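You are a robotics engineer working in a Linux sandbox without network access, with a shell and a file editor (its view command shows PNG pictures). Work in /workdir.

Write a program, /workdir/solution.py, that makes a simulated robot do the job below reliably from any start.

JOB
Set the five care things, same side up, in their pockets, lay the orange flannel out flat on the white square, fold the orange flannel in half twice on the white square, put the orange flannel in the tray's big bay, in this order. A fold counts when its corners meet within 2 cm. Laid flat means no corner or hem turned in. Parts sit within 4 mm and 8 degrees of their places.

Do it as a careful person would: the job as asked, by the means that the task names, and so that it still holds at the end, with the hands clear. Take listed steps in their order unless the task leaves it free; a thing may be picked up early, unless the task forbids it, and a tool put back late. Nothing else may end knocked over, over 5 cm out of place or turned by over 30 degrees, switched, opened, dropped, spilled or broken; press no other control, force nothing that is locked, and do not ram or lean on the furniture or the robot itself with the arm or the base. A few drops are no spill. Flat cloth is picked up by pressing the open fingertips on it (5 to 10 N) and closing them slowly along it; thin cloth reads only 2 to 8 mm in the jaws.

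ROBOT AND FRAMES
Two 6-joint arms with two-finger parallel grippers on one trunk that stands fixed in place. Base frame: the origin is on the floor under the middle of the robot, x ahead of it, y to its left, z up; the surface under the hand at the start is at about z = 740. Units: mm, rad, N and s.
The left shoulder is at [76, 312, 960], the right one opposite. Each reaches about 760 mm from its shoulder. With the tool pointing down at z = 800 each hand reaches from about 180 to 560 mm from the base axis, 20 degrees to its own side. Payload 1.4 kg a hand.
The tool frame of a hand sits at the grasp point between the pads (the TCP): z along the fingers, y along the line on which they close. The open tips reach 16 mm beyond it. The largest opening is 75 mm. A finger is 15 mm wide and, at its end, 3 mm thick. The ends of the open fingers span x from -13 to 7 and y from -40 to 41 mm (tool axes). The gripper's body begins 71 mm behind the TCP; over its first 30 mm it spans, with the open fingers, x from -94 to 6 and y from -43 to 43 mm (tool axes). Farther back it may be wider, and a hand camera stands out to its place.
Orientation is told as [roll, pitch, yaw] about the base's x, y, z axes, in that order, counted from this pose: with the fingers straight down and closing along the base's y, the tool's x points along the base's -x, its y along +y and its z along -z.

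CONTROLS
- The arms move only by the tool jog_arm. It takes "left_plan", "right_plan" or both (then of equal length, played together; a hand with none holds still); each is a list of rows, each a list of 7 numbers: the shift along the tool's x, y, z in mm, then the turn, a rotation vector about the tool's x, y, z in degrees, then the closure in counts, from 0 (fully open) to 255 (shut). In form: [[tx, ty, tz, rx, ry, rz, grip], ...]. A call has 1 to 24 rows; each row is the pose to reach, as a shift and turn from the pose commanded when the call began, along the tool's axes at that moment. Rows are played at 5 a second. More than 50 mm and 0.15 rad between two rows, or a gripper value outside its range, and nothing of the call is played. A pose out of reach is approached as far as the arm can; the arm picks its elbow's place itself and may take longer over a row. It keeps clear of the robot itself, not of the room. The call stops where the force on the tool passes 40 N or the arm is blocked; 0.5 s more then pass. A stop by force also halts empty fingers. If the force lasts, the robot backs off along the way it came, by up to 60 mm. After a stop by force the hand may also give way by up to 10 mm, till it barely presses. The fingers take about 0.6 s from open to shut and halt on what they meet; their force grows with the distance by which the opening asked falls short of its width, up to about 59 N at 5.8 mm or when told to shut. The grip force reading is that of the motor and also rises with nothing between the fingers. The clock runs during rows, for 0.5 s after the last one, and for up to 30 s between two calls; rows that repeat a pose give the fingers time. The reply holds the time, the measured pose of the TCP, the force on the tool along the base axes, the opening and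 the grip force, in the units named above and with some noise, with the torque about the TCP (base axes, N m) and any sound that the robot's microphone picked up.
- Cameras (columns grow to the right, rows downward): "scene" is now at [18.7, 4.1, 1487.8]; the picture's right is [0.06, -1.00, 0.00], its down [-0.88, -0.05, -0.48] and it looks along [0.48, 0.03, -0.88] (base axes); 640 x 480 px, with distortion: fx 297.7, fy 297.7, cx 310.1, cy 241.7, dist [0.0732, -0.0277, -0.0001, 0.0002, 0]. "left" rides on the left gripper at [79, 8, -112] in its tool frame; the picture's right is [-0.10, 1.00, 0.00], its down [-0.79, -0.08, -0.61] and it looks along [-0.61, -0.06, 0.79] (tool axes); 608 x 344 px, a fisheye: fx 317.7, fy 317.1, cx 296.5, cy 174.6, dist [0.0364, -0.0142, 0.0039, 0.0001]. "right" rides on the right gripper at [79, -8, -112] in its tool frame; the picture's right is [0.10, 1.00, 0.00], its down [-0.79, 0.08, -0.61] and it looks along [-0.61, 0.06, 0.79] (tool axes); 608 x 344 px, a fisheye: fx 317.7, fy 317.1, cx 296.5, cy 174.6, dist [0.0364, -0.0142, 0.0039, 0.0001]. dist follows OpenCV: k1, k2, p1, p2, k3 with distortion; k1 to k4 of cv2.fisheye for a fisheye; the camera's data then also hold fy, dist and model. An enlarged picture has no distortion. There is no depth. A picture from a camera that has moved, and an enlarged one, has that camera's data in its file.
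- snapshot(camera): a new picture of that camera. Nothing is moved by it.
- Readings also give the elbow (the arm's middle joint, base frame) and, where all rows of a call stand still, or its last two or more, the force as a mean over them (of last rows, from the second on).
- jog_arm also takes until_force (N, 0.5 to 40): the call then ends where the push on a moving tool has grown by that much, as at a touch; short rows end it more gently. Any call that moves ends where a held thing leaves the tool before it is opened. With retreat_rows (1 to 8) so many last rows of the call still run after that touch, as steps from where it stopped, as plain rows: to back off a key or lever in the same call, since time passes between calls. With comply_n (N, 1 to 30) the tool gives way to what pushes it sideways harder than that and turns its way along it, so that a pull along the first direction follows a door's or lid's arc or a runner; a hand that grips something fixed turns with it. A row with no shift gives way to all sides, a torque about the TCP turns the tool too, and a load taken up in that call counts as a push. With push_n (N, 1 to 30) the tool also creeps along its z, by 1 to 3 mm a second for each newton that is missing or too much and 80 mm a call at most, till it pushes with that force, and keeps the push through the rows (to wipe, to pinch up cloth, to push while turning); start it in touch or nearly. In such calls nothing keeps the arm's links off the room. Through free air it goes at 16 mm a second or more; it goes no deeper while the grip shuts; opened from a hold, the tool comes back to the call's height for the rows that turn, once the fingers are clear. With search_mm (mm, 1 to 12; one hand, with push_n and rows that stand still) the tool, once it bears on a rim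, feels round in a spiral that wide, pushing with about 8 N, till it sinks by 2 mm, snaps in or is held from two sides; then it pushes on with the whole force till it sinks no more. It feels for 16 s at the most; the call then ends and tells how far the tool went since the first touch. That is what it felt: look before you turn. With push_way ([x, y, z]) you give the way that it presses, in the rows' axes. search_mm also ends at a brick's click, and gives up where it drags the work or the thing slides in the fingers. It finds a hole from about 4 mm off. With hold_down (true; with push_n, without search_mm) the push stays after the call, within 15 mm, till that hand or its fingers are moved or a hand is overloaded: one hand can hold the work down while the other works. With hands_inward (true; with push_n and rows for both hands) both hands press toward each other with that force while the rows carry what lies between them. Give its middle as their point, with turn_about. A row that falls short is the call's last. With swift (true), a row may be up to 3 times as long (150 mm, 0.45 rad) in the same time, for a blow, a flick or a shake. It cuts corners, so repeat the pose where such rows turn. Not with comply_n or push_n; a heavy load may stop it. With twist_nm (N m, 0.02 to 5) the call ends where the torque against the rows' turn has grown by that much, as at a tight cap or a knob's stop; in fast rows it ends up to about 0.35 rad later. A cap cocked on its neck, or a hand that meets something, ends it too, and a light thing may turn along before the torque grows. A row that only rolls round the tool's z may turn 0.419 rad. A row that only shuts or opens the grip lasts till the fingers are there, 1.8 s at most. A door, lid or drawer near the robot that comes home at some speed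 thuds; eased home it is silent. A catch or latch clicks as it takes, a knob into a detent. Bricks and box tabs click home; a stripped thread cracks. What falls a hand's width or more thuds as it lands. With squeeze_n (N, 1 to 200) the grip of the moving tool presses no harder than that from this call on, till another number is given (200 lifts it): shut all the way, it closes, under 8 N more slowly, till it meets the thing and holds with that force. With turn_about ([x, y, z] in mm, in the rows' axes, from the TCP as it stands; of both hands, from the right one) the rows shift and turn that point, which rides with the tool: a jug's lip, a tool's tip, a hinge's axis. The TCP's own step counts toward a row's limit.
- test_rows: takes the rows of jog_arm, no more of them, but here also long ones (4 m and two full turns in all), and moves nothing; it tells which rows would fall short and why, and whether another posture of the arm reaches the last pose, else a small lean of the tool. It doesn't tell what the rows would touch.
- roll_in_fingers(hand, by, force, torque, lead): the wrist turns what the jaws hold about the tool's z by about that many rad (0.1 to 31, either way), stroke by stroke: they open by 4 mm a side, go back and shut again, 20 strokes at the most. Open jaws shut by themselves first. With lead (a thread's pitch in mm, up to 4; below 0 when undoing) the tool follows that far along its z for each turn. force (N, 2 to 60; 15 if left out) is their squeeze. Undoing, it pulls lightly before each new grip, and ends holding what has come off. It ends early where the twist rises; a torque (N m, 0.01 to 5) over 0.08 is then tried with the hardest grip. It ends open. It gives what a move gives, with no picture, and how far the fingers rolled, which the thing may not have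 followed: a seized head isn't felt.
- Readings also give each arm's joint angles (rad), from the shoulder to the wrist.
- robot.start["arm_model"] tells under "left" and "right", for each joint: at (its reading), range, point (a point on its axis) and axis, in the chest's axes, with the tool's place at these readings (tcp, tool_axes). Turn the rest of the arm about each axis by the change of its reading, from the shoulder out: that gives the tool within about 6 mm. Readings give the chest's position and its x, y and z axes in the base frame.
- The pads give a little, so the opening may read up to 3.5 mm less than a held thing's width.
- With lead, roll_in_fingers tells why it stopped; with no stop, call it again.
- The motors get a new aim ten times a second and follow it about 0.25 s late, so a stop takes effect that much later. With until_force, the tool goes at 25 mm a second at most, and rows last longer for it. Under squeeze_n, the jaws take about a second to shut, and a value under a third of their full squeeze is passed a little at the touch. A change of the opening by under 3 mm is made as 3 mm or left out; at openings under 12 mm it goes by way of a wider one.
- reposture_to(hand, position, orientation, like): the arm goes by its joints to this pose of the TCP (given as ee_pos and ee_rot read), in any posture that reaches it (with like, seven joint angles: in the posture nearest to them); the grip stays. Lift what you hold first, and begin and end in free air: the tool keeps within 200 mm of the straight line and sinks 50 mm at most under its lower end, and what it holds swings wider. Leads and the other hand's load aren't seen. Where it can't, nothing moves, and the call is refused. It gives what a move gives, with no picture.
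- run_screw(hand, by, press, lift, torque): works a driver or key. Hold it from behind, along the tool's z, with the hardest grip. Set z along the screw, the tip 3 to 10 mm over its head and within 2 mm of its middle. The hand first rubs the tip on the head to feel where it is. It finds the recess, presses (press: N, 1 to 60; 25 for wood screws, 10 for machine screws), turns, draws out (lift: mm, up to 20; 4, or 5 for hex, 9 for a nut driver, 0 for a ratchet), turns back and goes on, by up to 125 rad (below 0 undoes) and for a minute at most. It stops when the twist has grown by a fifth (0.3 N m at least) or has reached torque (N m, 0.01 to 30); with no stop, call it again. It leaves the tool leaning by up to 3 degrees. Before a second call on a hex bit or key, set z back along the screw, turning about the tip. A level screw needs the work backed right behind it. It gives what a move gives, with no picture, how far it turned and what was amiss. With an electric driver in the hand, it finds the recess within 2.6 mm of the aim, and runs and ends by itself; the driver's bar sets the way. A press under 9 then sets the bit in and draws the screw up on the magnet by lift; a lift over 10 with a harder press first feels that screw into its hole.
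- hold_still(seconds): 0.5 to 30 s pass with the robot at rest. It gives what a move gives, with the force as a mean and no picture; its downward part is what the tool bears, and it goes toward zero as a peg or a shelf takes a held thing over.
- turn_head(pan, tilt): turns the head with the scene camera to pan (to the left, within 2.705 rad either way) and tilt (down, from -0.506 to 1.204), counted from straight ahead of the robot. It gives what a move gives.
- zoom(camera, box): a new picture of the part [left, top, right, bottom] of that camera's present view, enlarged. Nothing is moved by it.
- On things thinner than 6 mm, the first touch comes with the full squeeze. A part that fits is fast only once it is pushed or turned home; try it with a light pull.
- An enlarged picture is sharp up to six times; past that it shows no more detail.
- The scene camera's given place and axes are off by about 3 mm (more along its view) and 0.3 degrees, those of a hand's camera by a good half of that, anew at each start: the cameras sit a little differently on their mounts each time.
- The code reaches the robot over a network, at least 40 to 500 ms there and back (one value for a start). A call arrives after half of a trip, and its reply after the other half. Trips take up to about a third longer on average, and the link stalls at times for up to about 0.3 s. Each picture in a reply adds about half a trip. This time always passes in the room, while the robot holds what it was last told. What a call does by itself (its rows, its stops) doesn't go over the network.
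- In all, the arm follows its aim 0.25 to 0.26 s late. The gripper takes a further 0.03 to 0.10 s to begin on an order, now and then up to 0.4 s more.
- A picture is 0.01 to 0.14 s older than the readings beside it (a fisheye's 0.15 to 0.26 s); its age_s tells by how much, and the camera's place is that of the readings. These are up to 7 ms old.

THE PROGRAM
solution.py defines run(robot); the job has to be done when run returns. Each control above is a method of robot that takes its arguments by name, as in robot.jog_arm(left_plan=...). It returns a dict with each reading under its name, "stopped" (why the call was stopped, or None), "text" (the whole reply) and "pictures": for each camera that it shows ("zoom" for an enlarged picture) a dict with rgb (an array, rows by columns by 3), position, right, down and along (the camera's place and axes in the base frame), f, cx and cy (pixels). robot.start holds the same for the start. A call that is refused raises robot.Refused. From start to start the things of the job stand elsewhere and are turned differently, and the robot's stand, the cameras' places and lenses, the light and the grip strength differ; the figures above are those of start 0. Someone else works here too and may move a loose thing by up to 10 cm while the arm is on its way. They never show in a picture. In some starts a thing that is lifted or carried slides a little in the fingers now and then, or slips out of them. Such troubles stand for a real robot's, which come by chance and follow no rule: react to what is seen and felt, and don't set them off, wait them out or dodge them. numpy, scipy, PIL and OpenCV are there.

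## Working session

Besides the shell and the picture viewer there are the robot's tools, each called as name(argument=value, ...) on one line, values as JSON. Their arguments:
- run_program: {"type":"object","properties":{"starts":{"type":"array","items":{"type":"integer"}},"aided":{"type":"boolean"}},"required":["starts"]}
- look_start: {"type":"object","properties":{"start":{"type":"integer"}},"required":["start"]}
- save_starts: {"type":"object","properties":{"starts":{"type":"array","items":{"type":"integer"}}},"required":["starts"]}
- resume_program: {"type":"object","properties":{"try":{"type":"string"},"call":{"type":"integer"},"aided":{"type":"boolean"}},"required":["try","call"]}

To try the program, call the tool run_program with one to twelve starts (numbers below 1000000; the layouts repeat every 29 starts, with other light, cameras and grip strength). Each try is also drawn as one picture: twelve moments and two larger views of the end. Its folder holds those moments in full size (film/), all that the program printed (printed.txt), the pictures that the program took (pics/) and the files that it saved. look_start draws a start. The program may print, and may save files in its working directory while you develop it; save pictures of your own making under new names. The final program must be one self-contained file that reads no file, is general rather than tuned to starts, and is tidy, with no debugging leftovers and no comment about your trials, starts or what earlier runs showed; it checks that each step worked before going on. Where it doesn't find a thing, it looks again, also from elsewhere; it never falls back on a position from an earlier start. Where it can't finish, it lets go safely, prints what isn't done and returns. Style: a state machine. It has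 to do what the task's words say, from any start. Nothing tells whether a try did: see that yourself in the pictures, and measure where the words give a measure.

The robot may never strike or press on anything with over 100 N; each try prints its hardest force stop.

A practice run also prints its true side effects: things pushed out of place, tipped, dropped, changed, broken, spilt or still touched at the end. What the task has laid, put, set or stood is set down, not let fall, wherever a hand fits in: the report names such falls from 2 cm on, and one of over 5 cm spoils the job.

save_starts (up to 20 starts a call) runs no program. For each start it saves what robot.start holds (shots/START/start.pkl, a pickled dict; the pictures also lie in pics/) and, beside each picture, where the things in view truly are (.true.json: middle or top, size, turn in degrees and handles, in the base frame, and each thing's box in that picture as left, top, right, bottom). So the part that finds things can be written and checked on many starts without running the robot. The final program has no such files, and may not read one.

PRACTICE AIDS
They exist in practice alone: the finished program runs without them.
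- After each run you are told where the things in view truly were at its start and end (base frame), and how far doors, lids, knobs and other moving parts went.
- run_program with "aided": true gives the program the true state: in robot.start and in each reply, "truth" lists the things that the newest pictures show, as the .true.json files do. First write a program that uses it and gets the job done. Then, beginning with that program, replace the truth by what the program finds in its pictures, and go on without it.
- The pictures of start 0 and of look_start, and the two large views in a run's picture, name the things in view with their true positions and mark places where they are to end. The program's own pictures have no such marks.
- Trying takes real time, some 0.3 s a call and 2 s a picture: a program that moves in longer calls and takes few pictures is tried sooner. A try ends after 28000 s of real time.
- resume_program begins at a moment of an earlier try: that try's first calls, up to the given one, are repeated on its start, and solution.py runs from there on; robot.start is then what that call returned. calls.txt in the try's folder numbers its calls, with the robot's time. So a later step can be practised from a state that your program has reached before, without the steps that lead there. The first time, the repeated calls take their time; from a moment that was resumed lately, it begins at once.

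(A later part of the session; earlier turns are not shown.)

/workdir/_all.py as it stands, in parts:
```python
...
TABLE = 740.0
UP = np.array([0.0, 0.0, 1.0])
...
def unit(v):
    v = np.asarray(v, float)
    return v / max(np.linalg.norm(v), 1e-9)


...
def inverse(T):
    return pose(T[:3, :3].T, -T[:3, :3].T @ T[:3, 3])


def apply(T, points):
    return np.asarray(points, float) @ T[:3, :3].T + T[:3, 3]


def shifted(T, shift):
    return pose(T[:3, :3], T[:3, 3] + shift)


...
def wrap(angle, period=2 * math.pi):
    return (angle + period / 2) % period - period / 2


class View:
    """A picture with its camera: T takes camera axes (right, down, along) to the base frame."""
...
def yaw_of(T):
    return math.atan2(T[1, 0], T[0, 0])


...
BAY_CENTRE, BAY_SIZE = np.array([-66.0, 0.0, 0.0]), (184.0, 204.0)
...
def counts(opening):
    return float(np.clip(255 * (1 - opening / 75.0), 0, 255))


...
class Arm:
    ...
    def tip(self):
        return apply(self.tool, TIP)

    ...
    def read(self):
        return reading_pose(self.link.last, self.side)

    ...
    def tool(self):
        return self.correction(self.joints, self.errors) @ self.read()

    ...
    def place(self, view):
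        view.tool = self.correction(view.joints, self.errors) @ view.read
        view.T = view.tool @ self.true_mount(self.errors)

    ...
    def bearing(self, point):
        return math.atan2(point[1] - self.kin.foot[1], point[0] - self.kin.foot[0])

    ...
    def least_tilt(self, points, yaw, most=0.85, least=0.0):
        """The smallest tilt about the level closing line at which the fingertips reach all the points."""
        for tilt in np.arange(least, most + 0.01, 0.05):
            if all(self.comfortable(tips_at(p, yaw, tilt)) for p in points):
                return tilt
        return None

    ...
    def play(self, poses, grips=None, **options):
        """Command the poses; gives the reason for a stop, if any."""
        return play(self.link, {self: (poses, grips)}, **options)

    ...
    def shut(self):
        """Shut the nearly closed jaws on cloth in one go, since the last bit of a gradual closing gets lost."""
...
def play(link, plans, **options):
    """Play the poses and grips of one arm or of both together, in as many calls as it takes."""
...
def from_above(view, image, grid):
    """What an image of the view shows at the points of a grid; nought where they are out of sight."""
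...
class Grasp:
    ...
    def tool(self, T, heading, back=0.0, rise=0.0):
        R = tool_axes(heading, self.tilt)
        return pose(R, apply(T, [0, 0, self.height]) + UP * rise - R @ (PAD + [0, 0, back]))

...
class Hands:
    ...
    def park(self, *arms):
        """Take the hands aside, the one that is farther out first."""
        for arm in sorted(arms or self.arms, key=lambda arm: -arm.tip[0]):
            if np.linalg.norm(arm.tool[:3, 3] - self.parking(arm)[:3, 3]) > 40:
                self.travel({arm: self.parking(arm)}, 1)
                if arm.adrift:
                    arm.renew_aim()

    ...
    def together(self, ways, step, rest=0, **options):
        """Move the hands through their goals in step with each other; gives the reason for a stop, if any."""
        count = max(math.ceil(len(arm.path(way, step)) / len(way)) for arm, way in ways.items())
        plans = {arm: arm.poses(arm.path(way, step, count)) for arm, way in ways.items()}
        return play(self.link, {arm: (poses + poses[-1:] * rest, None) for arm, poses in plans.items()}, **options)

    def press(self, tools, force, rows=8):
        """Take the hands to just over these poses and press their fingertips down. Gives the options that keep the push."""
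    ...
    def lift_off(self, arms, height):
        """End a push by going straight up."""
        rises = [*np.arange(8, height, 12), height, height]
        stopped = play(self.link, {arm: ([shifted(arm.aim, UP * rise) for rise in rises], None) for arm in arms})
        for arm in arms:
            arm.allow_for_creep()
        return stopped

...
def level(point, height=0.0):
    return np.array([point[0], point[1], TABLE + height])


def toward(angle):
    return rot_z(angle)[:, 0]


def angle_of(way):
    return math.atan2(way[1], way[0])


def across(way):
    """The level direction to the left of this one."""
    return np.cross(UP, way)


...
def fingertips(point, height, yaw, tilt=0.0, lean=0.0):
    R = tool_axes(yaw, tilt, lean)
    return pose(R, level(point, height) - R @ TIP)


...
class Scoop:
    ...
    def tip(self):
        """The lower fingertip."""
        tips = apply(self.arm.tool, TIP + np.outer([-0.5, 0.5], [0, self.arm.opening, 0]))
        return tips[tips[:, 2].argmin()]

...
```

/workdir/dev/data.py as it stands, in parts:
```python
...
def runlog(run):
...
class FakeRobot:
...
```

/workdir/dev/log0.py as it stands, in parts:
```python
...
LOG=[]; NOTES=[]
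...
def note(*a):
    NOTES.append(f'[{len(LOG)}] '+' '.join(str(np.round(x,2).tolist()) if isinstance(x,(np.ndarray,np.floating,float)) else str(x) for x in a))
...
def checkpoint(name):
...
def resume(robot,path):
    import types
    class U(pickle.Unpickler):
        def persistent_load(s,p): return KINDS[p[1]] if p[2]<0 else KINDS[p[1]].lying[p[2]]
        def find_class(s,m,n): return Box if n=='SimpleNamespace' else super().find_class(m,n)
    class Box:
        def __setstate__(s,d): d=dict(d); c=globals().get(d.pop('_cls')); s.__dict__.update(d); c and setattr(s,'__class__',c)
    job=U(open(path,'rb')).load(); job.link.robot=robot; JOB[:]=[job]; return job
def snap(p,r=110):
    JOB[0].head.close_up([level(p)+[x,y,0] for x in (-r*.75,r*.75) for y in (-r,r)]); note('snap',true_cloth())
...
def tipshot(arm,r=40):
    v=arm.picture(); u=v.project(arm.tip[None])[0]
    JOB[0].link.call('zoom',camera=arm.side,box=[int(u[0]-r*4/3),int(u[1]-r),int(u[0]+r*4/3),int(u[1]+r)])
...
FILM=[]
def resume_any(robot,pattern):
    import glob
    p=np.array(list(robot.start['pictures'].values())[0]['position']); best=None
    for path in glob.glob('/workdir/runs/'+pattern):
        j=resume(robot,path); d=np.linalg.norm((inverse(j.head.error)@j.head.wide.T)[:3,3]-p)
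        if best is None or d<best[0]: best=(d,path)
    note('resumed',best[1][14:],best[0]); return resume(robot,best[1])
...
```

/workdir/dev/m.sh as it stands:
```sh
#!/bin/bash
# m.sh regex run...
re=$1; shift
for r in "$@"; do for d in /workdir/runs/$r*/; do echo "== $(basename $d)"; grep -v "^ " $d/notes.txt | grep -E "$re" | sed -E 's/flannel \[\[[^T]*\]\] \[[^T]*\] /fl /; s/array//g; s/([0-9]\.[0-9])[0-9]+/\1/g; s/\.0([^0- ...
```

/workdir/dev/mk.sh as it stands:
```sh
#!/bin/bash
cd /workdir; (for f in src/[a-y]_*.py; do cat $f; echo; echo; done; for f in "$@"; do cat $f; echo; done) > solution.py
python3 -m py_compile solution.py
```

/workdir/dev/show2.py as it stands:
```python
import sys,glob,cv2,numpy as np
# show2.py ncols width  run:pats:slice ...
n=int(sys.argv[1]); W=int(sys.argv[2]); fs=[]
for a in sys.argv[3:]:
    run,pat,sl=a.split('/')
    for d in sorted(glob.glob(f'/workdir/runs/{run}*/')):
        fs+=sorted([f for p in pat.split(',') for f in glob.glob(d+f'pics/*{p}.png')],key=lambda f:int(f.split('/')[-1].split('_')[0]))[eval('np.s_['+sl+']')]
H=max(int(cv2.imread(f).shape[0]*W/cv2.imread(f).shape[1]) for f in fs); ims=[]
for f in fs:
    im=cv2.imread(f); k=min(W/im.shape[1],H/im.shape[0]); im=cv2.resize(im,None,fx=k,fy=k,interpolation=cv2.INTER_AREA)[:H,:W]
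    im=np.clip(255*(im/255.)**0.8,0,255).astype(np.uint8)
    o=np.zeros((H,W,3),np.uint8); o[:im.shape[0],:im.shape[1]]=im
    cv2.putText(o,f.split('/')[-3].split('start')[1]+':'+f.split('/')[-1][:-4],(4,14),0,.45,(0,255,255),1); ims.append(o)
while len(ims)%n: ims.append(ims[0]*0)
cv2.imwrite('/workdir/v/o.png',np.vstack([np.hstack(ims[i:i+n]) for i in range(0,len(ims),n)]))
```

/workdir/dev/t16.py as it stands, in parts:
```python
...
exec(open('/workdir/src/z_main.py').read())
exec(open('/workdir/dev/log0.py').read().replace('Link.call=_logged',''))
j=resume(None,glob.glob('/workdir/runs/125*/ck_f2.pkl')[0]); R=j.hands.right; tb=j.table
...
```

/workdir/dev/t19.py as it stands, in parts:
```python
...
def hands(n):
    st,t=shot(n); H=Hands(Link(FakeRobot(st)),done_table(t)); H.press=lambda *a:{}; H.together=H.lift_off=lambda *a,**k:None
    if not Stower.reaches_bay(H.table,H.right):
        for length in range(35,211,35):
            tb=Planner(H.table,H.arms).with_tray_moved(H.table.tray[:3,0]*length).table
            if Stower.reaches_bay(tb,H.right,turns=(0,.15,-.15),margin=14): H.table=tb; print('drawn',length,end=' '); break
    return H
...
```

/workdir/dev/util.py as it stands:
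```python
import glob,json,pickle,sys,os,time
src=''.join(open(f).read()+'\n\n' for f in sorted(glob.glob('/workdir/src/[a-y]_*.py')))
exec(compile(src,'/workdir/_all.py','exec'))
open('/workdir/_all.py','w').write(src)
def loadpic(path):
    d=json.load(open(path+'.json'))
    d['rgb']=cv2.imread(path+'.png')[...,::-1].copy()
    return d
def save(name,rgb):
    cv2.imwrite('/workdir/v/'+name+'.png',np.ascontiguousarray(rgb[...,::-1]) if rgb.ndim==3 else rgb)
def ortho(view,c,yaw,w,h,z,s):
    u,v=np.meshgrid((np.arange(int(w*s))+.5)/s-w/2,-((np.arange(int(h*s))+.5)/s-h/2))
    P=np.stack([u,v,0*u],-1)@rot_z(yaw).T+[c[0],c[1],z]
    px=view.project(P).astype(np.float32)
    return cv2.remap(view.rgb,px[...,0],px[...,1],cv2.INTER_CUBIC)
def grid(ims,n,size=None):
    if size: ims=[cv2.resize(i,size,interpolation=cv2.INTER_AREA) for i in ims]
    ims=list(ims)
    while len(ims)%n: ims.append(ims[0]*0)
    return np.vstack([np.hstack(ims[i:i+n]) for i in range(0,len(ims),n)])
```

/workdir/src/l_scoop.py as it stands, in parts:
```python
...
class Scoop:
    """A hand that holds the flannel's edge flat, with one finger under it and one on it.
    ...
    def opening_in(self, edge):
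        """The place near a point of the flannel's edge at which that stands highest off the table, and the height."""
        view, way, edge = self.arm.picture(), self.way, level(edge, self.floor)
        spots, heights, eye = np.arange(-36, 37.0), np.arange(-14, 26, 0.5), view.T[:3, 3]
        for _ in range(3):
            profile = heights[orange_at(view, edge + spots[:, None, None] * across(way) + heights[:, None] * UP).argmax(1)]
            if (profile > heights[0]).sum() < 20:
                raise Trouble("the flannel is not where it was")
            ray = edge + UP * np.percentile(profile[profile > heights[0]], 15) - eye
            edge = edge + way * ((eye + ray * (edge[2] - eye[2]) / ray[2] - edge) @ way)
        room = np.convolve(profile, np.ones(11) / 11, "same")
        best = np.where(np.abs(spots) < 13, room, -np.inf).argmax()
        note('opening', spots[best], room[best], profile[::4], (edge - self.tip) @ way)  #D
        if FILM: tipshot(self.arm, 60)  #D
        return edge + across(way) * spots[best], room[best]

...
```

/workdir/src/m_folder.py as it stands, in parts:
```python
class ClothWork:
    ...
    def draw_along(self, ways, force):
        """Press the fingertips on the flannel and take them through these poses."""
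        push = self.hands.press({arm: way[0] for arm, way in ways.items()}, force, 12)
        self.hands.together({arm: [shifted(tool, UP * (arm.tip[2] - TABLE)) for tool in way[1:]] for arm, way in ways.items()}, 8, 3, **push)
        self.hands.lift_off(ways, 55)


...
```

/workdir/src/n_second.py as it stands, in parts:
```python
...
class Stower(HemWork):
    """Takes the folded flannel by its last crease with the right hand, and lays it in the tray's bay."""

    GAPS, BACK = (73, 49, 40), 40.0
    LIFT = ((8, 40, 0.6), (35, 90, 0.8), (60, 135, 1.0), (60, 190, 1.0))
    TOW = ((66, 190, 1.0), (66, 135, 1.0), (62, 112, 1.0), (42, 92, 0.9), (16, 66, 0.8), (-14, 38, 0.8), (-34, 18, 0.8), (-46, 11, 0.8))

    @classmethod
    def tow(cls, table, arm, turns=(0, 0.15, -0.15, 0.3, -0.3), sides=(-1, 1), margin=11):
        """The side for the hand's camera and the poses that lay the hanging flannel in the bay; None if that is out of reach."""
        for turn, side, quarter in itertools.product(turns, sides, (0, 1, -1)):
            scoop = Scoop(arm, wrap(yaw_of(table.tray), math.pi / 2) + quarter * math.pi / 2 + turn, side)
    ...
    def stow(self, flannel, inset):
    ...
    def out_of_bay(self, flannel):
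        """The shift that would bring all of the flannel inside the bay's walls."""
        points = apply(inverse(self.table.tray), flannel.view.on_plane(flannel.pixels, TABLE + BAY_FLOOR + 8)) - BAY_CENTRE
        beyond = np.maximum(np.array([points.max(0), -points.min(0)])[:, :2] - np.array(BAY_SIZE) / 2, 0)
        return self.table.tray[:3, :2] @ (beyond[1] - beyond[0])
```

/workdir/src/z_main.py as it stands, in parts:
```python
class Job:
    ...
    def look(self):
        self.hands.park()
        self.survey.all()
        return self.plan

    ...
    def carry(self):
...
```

resume_program(try="126_start6", call=293, aided=true)

```text
start 6: the program ran to its end; ended at 668 s after 28 calls; force stops 0; side effects: none; picture: runs/132_start6/film.png
truly, at the start (base frame, mm): wooden care tray middle [347.0, -151.0, 751.0], turned 83.0 degrees; small wax tin middle [298.0, 447.0, 753.0], turned -70.0 degrees; crepe eraser middle [304.0, -412.0, 754.0], turned 3.0 degrees; small wax tin middle [663.0, -275.0, 753.0], turned 16.0 degrees; cream jar middle [620.0, 274.0, 764.0], turned -89.0 degrees; welt brush middle [548.0, 495.0, 758.0], turned -154.0 degrees; orange flannel middle [491.0, 185.0, 749.0], its own corners [[398.0, 99.0, 741.0], [533.0, 30.0, 743.0], [588.0, 272.0, 741.0], [446.0, 336.0, 741.0]], 57% lying open; white square top [347.0, 180.0, 740.0], turned -90.0 degrees; tray's big bay top [339.0, -217.0, 745.0], turned 83.0 degrees
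truly, at the end (base frame, mm): wooden care tray middle [347.0, -151.0, 751.0], turned 83.0 degrees; small wax tin middle [286.0, -78.0, 762.0], turned -161.0 degrees; crepe eraser middle [294.0, -11.0, 763.0], turned 83.0 degrees; small wax tin middle [423.0, -93.0, 762.0], turned 43.0 degrees; cream jar middle [355.0, -87.0, 773.0], turned -138.0 degrees; welt brush middle [399.0, -24.0, 767.0], turned -97.0 degrees; orange flannel middle [341.0, -228.0, 756.0], its own corners [[278.0, -301.0, 750.0], [303.0, -264.0, 748.0], [282.0, -257.0, 749.0], [279.0, -251.0, 747.0]], 27% lying open; white square top [347.0, 180.0, 740.0], turned -90.0 degrees; tray's big bay top [339.0, -217.0, 745.0], turned 83.0 degrees
```

```bash
cd /workdir && dev/m.sh '.' 132; python3 dev/show2.py 4 400 132/zoom/1:
```

```text
== 132_start6
[0] resumed 126_start6/ck_f2.pkl 0.0
[2] fl 126 TRUE2 max 12 rel [3,-8] [2,-11] [1,-9] at [259,135,741]
[2] 0.3
[5] pressed (([-2,-1,6.7]),([-1.1,-2.8,9.1]))
[6] pinched 4.4 stopped in row 13 (right hand): the held thing left the tool; the commanded pose is now the measured one
[8] pinched 7.5
[9] shut right 3.7 50.9
[11] snap TRUE2 max 18 rel [7,8] [17,-4] [10,6] at [258,138,741]
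[13] snap TRUE2 max 84 rel [54,20] [50,5] [37,9] at [239,126,741]
[18] snap TRUE2 max 75 rel [51,48] [31,39] [22,47] at [278,-301,755]
[28] fl 132 TRUE2 max 50 rel [25,37] [4,44] [1,50] at [278,-301,750]
```

View /workdir/v/o.png

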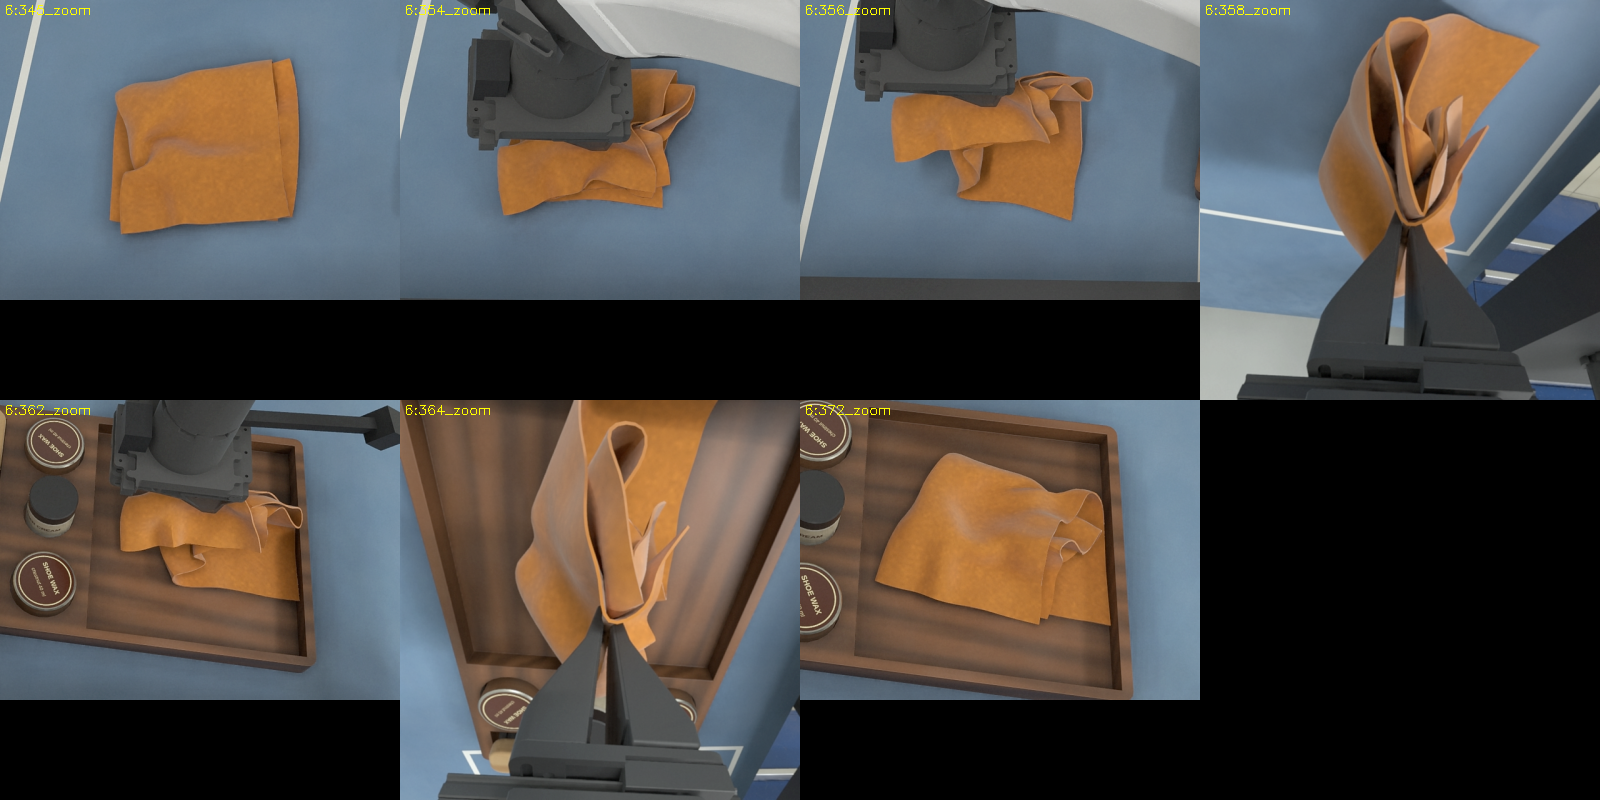

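```bash
cd /workdir && cat dev/data.py; ls runs/131_start6/pics | sed -n '1,200p' | tail -42 | tr '\n' ' '; cat runs/131_start6/pics/360_zoom.json | head -c 700
```

```text
exec(open('/workdir/dev/util.py').read())
def shot(n):
    st=pickle.load(open(f'/workdir/shots/{n}/start.pkl','rb'))
    t=json.load(open(glob.glob(f'/workdir/shots/{n}/pics/*scene.true.json')[0]))['things']
    return st,t
def tr(t,key): return [x for x in t if key in x['name'] and 'goal' not in x['name'] and ('bay' not in x['name'] or key=='bay')]
def runlog(run):
    d=glob.glob(f'/workdir/runs/{run}/')[0]
    st,LOG,extra=pickle.load(open(d+'log.pkl','rb'))
    fs=sorted(glob.glob(d+'pics/*.png'),key=lambda f:int(os.path.basename(f).split('_')[0]))
    fs=[f for f in fs if not os.path.basename(f).startswith('000_')]
    out=[];k=0;last=st
    for name,args,rec in LOG:
        if 'left_ee_pos' in rec: last=rec
        for c,p in (rec.get('pictures') or {}).items():
            p=dict(p); p['rgb']=cv2.imread(fs[k])[...,::-1].copy(); k+=1
            out.append(dict(cam=c,args=args,pic=p,truth=rec.get('truth'),last=last,file=fs[k-1]))
    return st,out
KEY={'tin':TIN,'jar':JAR,'brush':BRUSH,'eraser':ERASER}
class FakeRobot:
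    def __init__(s,st): s.start=st
def true_table(t):
    x=tr(t,'tray')[0]; tb=Table(flat_pose(*x['centre'][:2],math.radians(x['yaw'])),flat_pose(*tr(t,'square')[0]['top'][:2],0))
    for k,kind in KEY.items():
        for x in tr(t,k): tb.things.append(Thing(kind,flat_pose(*x['centre'][:2],math.radians(x['yaw']))))
    c=np.array(tr(t,'orange')[0]['own_corners'],np.float32)[:,:2]; (cx,cy),(w,h),a=cv2.minAreaRect(c.copy())
    tb.cloth=(flat_pose(cx,cy,math.radians(a)),(w+6,h+6,18))
    return tb
def fake_arms(st):
    link=Link(FakeRobot(st)); return [Arm(link,'left'),Arm(link,'right')]
class Replay:
    """a link that hands out the pictures of a run"""
    def __init__(s,pics): s.pics=list(pics)
    def call(s,name,**k):
        p=s.pics.pop(0); return {'pictures':{p['cam']:p['pic']}}
def note(*a): print(*[np.round(x,2) if isinstance(x,(float,np.ndarray)) else x for x in a])
def draw(v,edges,im=None,c=(255,0,0)):
    im=v.rgb.copy() if im is None else im
    for p in v.project(edges.points): cv2.circle(im,(int(p[0]*8),int(p[1]*8)),6,c,-1,cv2.LINE_AA,3)
    return im
343_zoom.json 343_zoom.png 344_scene.json 344_scene.png 345_zoom.json 345_zoom.png 348_left.json 348_left.png 358_right.json 358_right.png 359_right.json 359_right.png 360_zoom.json 360_zoom.png 363_right.json 363_right.png 364_zoom.json 364_zoom.png 366_right.json 366_right.png 367_zoom.json 367_zoom.png 373_right.json 373_right.png 374_zoom.json 374_zoom.png 375_zoom.json 375_zoom.png 378_right.json 378_right.png 379_zoom.json 379_zoom.png 381_right.json 381_right.png 382_right.json 382_right.png 383_zoom.json 383_zoom.png {"position": [258.1, -0.5, 834.0], "right": [-0.2568, 0.4889, 0.8337], "down": [0.8432, -0.3083, 0.4404], "along": [0.4724, 0.816, -0.3331], "f": 1149.4, "cx": 313.6, "cy": 448.1, "age_s":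 0.242}
```

View /workdir/runs/131_start6/pics/360_zoom.png

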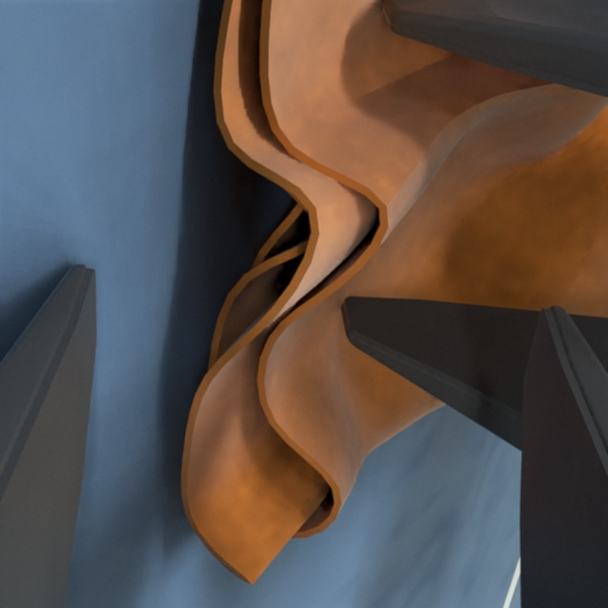

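```bash
cd /workdir && cat dev/util.py | head -20; cat > dev/t20.py <<'EOF'
exec(open('dev/data.py').read())
src=open('dev/log0.py').read(); exec(src[src.index('JOB=[]'):src.index('def snap')])
import sys
ims=[]
for run,ck in (('131_start6','126_start6/ck_f2.pkl'),('130_start6','126_start6/ck_f2.pkl')):
    st,P=runlog(run); j=resume(FakeRobot(st),'runs/'+ck); L,R=j.hands.arms
    k=[i for i,p in enumerate(P) if p['cam']=='right'][1]
    v=View(P[k]['pic']); z=View(P[k+1]['pic']); j.link.last=P[k]['last']
    v.joints,v.read,v.mount=R.joints,v.T@inverse(R.mount),R.mount; R.place(v); z.T=v.T@inverse(v.read@v.mount)@z.T
    way=unit(level(R.tool[:3,2])-level([0,0])); print(L.tip,R.tip,way,R.opening,L.opening)
    for d in (-46,-36,-26):
        p=level(L.tip,5.4)+way*(d+(10 if run[:3]=='130' else 0)*0.4)
        G=p+np.arange(-45,45,.2)[None,:,None]*across(way)+np.arange(36,-12,-.2)[:,None,None]*UP
        im=np.ascontiguousarray(from_above(z,z.rgb,G)); im[180,::10]=255; im[176:184,::50]=255; im[::4,225]=255; im[130,::25]=255
        ims.append(im)
cv2.imwrite('v/o.png',np.vstack([np.hstack(ims[:3]),np.hstack(ims[3:])])[...,::-1])
EOF
python3 dev/t20.py
```

```text
import glob,json,pickle,sys,os,time
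src=''.join(open(f).read()+'\n\n' for f in sorted(glob.glob('/workdir/src/[a-y]_*.py')))
exec(compile(src,'/workdir/_all.py','exec'))
open('/workdir/_all.py','w').write(src)
def loadpic(path):
    d=json.load(open(path+'.json'))
    d['rgb']=cv2.imread(path+'.png')[...,::-1].copy()
    return d
def save(name,rgb):
    cv2.imwrite('/workdir/v/'+name+'.png',np.ascontiguousarray(rgb[...,::-1]) if rgb.ndim==3 else rgb)
def ortho(view,c,yaw,w,h,z,s):
    u,v=np.meshgrid((np.arange(int(w*s))+.5)/s-w/2,-((np.arange(int(h*s))+.5)/s-h/2))
    P=np.stack([u,v,0*u],-1)@rot_z(yaw).T+[c[0],c[1],z]
    px=view.project(P).astype(np.float32)
    return cv2.remap(view.rgb,px[...,0],px[...,1],cv2.INTER_CUBIC)
def grid(ims,n,size=None):
    if size: ims=[cv2.resize(i,size,interpolation=cv2.INTER_AREA) for i in ims]
    ims=list(ims)
    while len(ims)%n: ims.append(ims[0]*0)
    return np.vstack([np.hstack(ims[i:i+n]) for i in range(0,len(ims),n)])
[312.23408066 157.97546328 744.46775129] [319.10292245 117.36422096 769.12234105] [-0.16973164  0.98549032  0.        ] 57.5 49.3
[305.56142723 155.00854908 744.90034029] [310.14362921 116.7678296  768.9927744 ] [-0.16940263  0.98554693  0.        ] 57.5 41.5
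```

View /workdir/v/o.png

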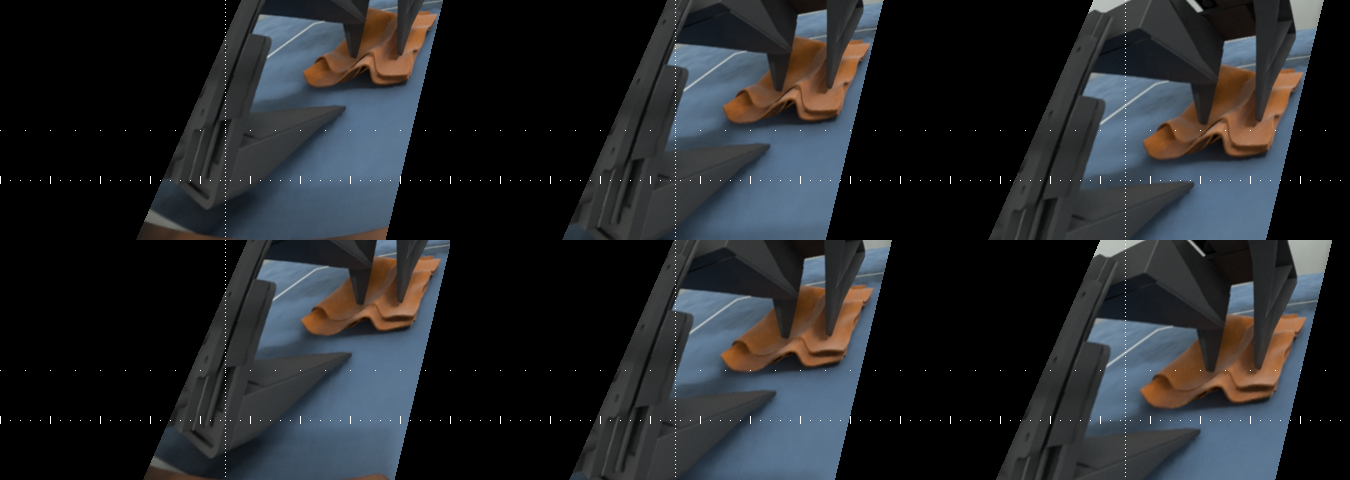

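```bash
cd /workdir && python3 - <<'EOF'
s=open('dev/data.py').read()
s=s.replace("    out=[];k=0;last=st\n","    n=sum(len(r.get('pictures') or {}) for _,_,r in LOG); fs=fs[len(fs)-n:]\n    out=[];k=0;last=st\n")
open('dev/data.py','w').write(s)
EOF
python3 dev/t20.py
```

```text
[312.23408066 157.97546328 744.46775129] [319.10292245 117.36422096 769.12234105] [-0.16973164  0.98549032  0.        ] 57.5 49.3
[305.56142723 155.00854908 744.90034029] [310.14362921 116.7678296  768.9927744 ] [-0.16940263  0.98554693  0.        ] 57.5 41.5
```

View /workdir/v/o.png

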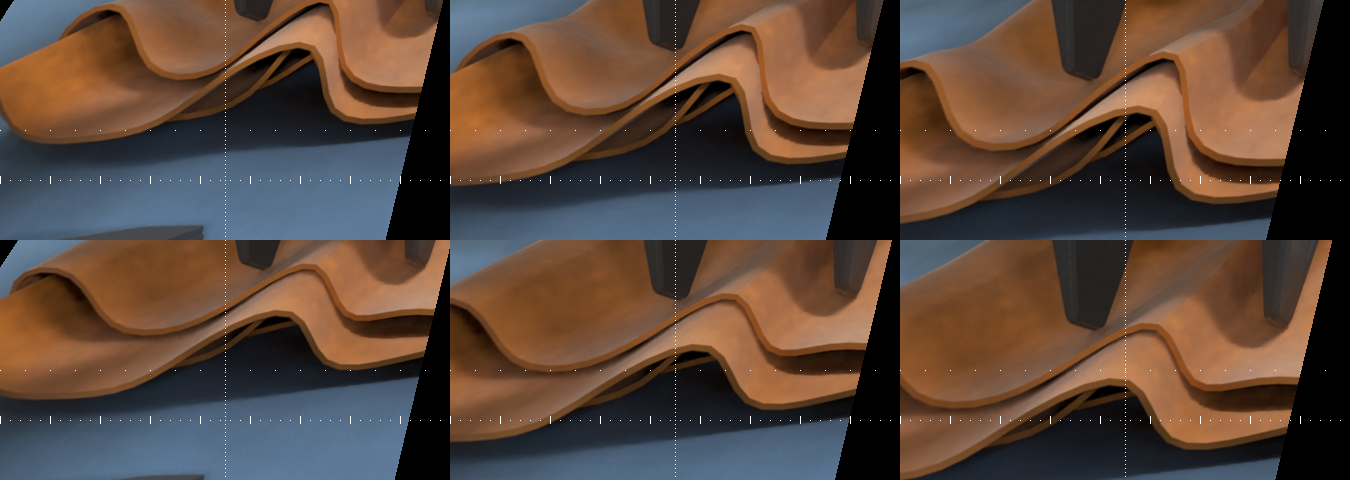

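```bash
cd /workdir && python3 - <<'EOF'
s=open('src/l_scoop.py').read()
s=s.replace("best = np.where(np.abs(spots) < 13, room, -np.inf).argmax()","best = np.where(np.abs(spots - 6 * self.side) < 6, room, -np.inf).argmax()")
open('src/l_scoop.py','w').write(s)
EOF
cat > dev/c2.py <<'EOF'
@guarded
def run(robot):
    j=resume_any(robot,'126_*/ck_f2.pkl'); f=Stower(j.hands,j.head); FILM.append(1); j.folder=None
    Scoop.leaves_layer=(lambda g: lambda s: g(s) and False)(Scoop.leaves_layer)
    f.stow(f.look(),52); j.hands.park(); note(f.out_of_bay(f.look())); checkpoint('in')
EOF
sed -i 's/GAPS, BACK = (73, 49, 40), 40.0/GAPS, BACK = (68, 46, 38), 38.0/' src/n_second.py; dev/mk.sh dev/log0.py src/z_main.py dev/c2.py
```

```text
(no output)
```

resume_program(try="126_start6", call=293, aided=true)

```text
start 6: the program ran to its end; ended at 708 s after 51 calls; force stops 0; side effects: none; picture: runs/133_start6/film.png
truly, at the start (base frame, mm): wooden care tray middle [347.0, -151.0, 751.0], turned 83.0 degrees; small wax tin middle [298.0, 447.0, 753.0], turned -70.0 degrees; crepe eraser middle [304.0, -412.0, 754.0], turned 3.0 degrees; small wax tin middle [663.0, -275.0, 753.0], turned 16.0 degrees; cream jar middle [620.0, 274.0, 764.0], turned -89.0 degrees; welt brush middle [548.0, 495.0, 758.0], turned -154.0 degrees; orange flannel middle [491.0, 185.0, 749.0], its own corners [[398.0, 99.0, 741.0], [533.0, 30.0, 743.0], [588.0, 272.0, 741.0], [446.0, 336.0, 741.0]], 57% lying open; white square top [347.0, 180.0, 740.0], turned -90.0 degrees; tray's big bay top [339.0, -217.0, 745.0], turned 83.0 degrees
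truly, at the end (base frame, mm): wooden care tray middle [347.0, -151.0, 751.0], turned 83.0 degrees; small wax tin middle [287.0, -78.0, 762.0], turned -161.0 degrees; crepe eraser middle [294.0, -11.0, 763.0], turned 83.0 degrees; small wax tin middle [423.0, -93.0, 762.0], turned 43.0 degrees; cream jar middle [355.0, -87.0, 773.0], turned -138.0 degrees; welt brush middle [399.0, -24.0, 767.0], turned -97.0 degrees; orange flannel middle [350.0, -233.0, 752.0], its own corners [[284.0, -197.0, 746.0], [302.0, -172.0, 746.0], [292.0, -168.0, 746.0], [290.0, -167.0, 754.0]], 28% lying open; white square top [347.0, 180.0, 740.0], turned -90.0 degrees; tray's big bay top [339.0, -217.0, 745.0], turned 83.0 degrees
```

```bash
cd /workdir && dev/m.sh '.' 133; python3 dev/show2.py 4 400 133/zoom/2:
```

```text
== 133_start6
[0] resumed 126_start6/ck_f2.pkl 0.0
[2] fl 126 TRUE2 max 12 rel [3,-8] [2,-11] [1,-9] at [259,135,741]
[5] sight left [1.5,-1.3,-0.5] [0.1,-0.1,0.2] 0.8 326
[7] pressed (([-0.6,-0.1,4.5]),([-0.9,1.1,3.5]))
[9] level 0 -0.1 [-0.8,5.2,16.2] [-0.5,-0,3.5]
[10] level -0 -0.1 [-1.2,5.2,15.5] [-0.5,-0,3.5]
[13] pressed (([-1.5,0.1,5]),([-1,-3,3.1]))
[15] opening -1 9 [-1,-0.5,-0.5,0,1,3.5,6.5,6.5,7.5,9.5,11.5,15.5,12.5,7,6,6,7,7,8] 15.6
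[18] slid 5.1 -1.3 1 [-0.5,-2.4,1.9]
[21] slid 5.1 -8.7 1.4 [0.7,-16.8,7.1]
[28] slid 5.1 -2.1 0.8 [-0.2,-6.7,6.9]
[31] snap TRUE2 max 14 rel [4,-8] [2,-11] [1,-10] at [267,136,741]
[33] shut right 3.7 50.4
[37] beneath 0 3.4
[41] snap TRUE2 max 25 rel [1,1] [-7,0] [-7,8] at [263,183,923]
[46] snap TRUE2 max 40 rel [18,21] [24,28] [25,28] at [300,-191,765]
[51] fl 124 TRUE2 max 32 rel [18,25] [8,29] [6,30] at [284,-197,746]
[51] [0,0,0]
[51] checkpoint in 51
```

View /workdir/v/o.png

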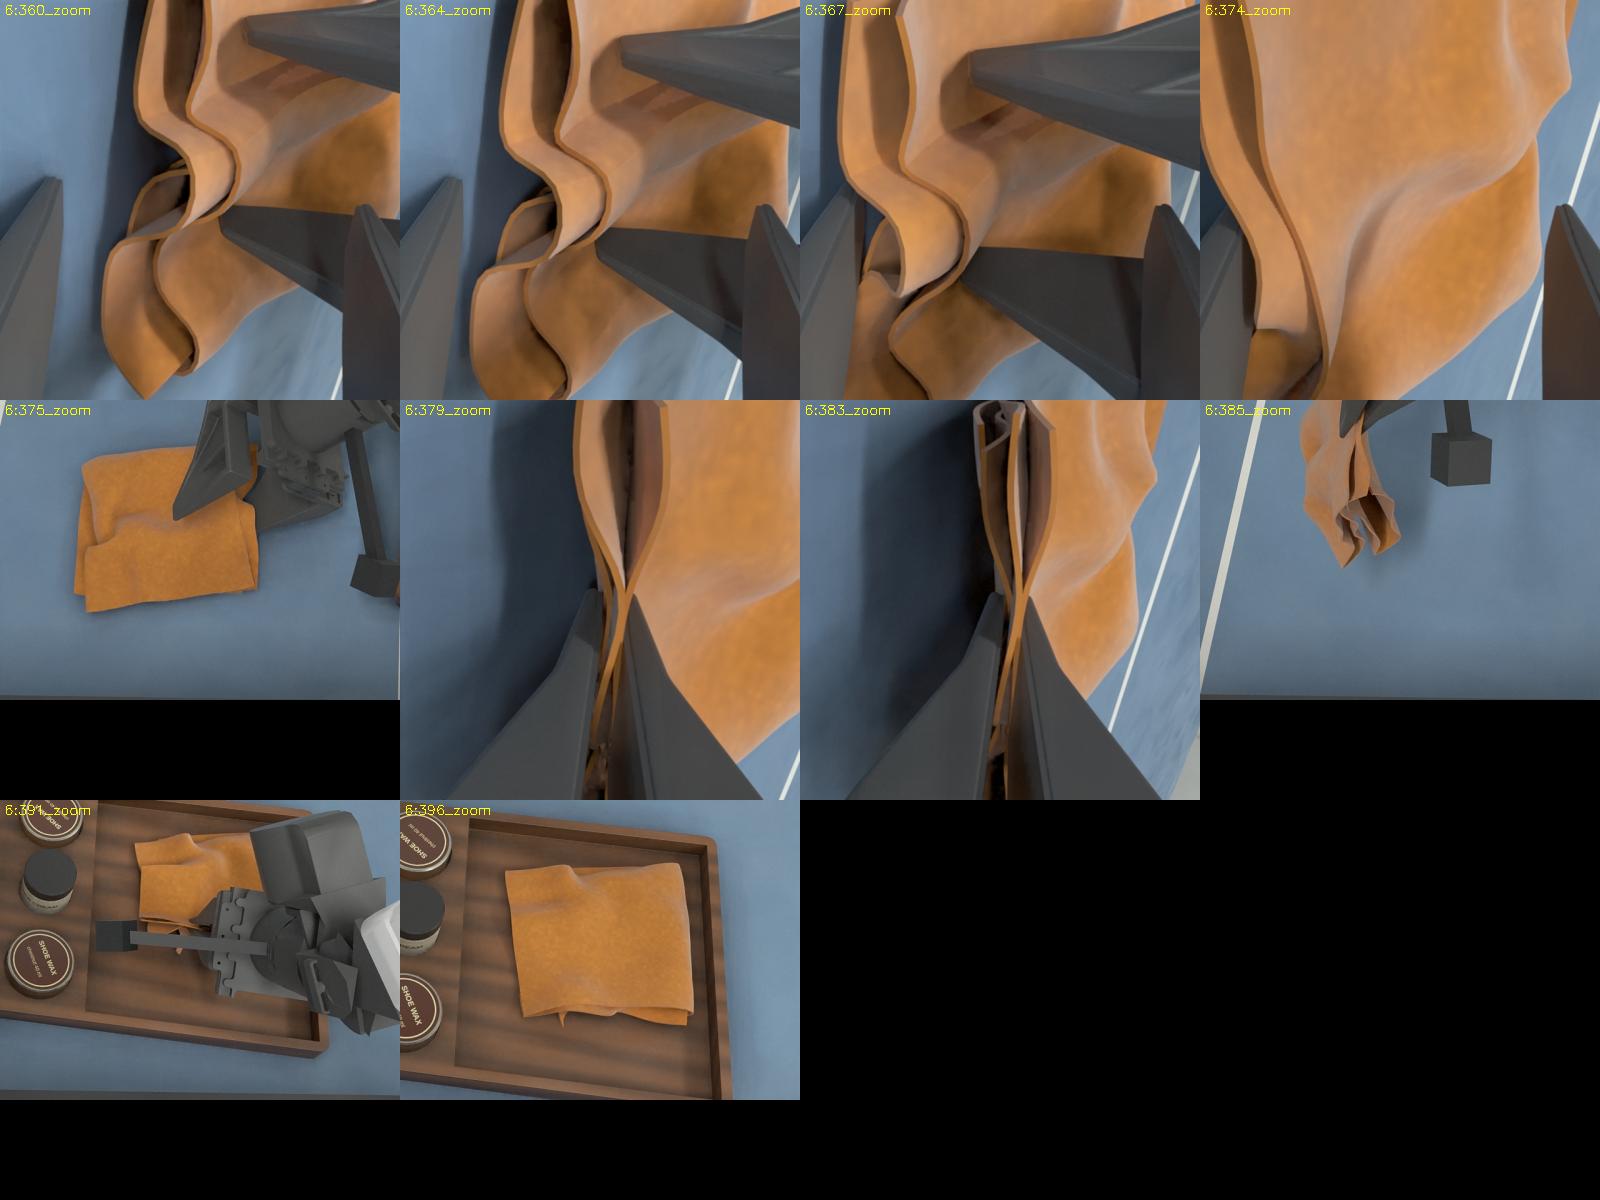

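```bash
cd /workdir && cp src/n_second.py dev/n_133.py && cat > dev/c2.py <<'EOF'
def spin(f,fl,place,turn,force=10):
    L=f.left; L.grip=0; yaw=fl.turn+math.pi/4
    tools=[fingertips(fl.middle+(place-fl.middle)*s,0,yaw+turn*s) for s in np.linspace(0,1,7)]
    f.draw_along({L:tools},force)
@guarded
def run(robot):
    j=resume_any(robot,'126_*/ck_f2.pkl'); f=Stower(j.hands,j.head); FILM.append(1); j.folder=None; R=f.right; H=f.hands
    fl=f.look(); spin(f,fl,level([345,165]),-math.pi/2-fl.turn); H.park(); fl=f.look(); checkpoint('spun')
    apex=fl.corners[1]; tail=unit(fl.corners[3]-apex); yaw=angle_of(tail)-math.pi/2
    inner=apex+tail*30; gape=46
    tilt=R.least_tilt([apex,level(inner+tail*75,190)],yaw); note(tilt,yaw)
    R.grip=counts(gape)
    H.press({R:fingertips(inner-tail*gape/2,0,yaw,tilt,0.03)},7); floor=R.tip[2]-TABLE
    tipshot(R,90)
    gaps=np.linspace(gape,8,12)[1:]
    st=R.play([shifted(R.aim,tail*(gape-g)/2) for g in gaps]+[shifted(R.aim,tail*(gape-8)/2)]*2,[counts(g) for g in gaps]+[counts(8)]*2,squeeze_n=200)
    note(st,R.opening,R.tip-inner,R.force); R.shut(); tipshot(R,90); snap(fl.middle,120)
    H.lift_off([R],20)
    f.carry([{R:fingertips(inner+tail*run,h,yaw,tilt,lean)} for run,h,lean in ((10,45,0.2),(45,100,0.2),(75,150,0.1),(75,200,0))],12,3); snap(fl.middle,170); tipshot(R,130)
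    bay=level(apply(f.table.tray,BAY_CENTRE)); b=R.bearing(bay); yaw2=wrap(yaw_of(f.table.tray)+math.pi/4-b,math.pi/2)+b; t=across(toward(yaw2)); note(yaw2,b)
    T=[{R:fingertips(bay+t*run,h+floor,yaw2,0,lean)} for run,h,lean in ((104,200,0),(104,150,0.1),(92,128,0.2),(52,96,0.3),(0,52,0.45),(-40,22,0.55),(-60,9,0.55))]
    f.carry(T[:1],20,5); f.carry(T[1:],10,2); snap(bay,150)
    R.play([R.aim]*6,[counts(g) for g in (8,15,22,30,30,30)])
    H.together({R:[shifted(R.tool,UP*52-t*20)]},10); H.park(); f.look()
EOF
dev/mk.sh dev/log0.py src/z_main.py dev/c2.py
```

```text
(no output)
```

resume_program(try="126_start6", call=293, aided=true)

```text
start 6: the program ran to its end; ended at 695 s after 37 calls; force stops 0; side effects: none; picture: runs/134_start6/film.png
truly, at the start (base frame, mm): wooden care tray middle [347.0, -151.0, 751.0], turned 83.0 degrees; small wax tin middle [298.0, 447.0, 753.0], turned -70.0 degrees; crepe eraser middle [304.0, -412.0, 754.0], turned 3.0 degrees; small wax tin middle [663.0, -275.0, 753.0], turned 16.0 degrees; cream jar middle [620.0, 274.0, 764.0], turned -89.0 degrees; welt brush middle [548.0, 495.0, 758.0], turned -154.0 degrees; orange flannel middle [491.0, 185.0, 749.0], its own corners [[398.0, 99.0, 741.0], [533.0, 30.0, 743.0], [588.0, 272.0, 741.0], [446.0, 336.0, 741.0]], 57% lying open; white square top [347.0, 180.0, 740.0], turned -90.0 degrees; tray's big bay top [339.0, -217.0, 745.0], turned 83.0 degrees
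truly, at the end (base frame, mm): wooden care tray middle [347.0, -151.0, 751.0], turned 83.0 degrees; small wax tin middle [286.0, -78.0, 762.0], turned -161.0 degrees; crepe eraser middle [294.0, -11.0, 763.0], turned 83.0 degrees; small wax tin middle [423.0, -93.0, 762.0], turned 43.0 degrees; cream jar middle [355.0, -87.0, 773.0], turned -138.0 degrees; welt brush middle [399.0, -24.0, 767.0], turned -97.0 degrees; orange flannel middle [327.0, -246.0, 759.0], its own corners [[250.0, -230.0, 761.0], [254.0, -220.0, 756.0], [252.0, -215.0, 746.0], [286.0, -199.0, 760.0]], 19% lying open; white square top [347.0, 180.0, 740.0], turned -90.0 degrees; tray's big bay top [339.0, -217.0, 745.0], turned 83.0 degrees
```

```bash
cd /workdir && dev/m.sh '.' 134; python3 dev/show2.py 4 400 134/zoom/2:
```

```text
== 134_start6
[0] resumed 126_start6/ck_f2.pkl 0.0
[2] fl 126 TRUE2 max 12 rel [3,-8] [2,-11] [1,-9] at [259,135,741]
[4] pressed (([-1.5,-1.5,2.1]),([-0.1,1,9.3 ]))
[12] fl 123 TRUE2 max 15 rel [-7,-2] [-8,-5] [-10,-8] at [285,229,741]
[12] checkpoint spun 12
[12] 0.5 0.9
[15] pressed (([-1.2,1.2,5.3]),([-1.9,-2.9,6.6]))
[18] 7.8 [9.9,3.6,6.9] [1.2,-0.5,8.3]
[19] shut right 3.1 40.3
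[22] snap TRUE2 max 14 rel [-7,-2] [-9,-3] [-10,-6] at [287,227,741]
[25] snap TRUE2 max 49 rel [-5,3] [41,20] [2,14] at [291,143,806]
[27] 0.6 0.2
[31] snap TRUE2 max 47 rel [2,10] [1,16] [34,32] at [251,-233,765]
[37] fl 108 TRUE2 max 48 rel [4,10] [2,15] [36,31] at [250,-230,761]
```

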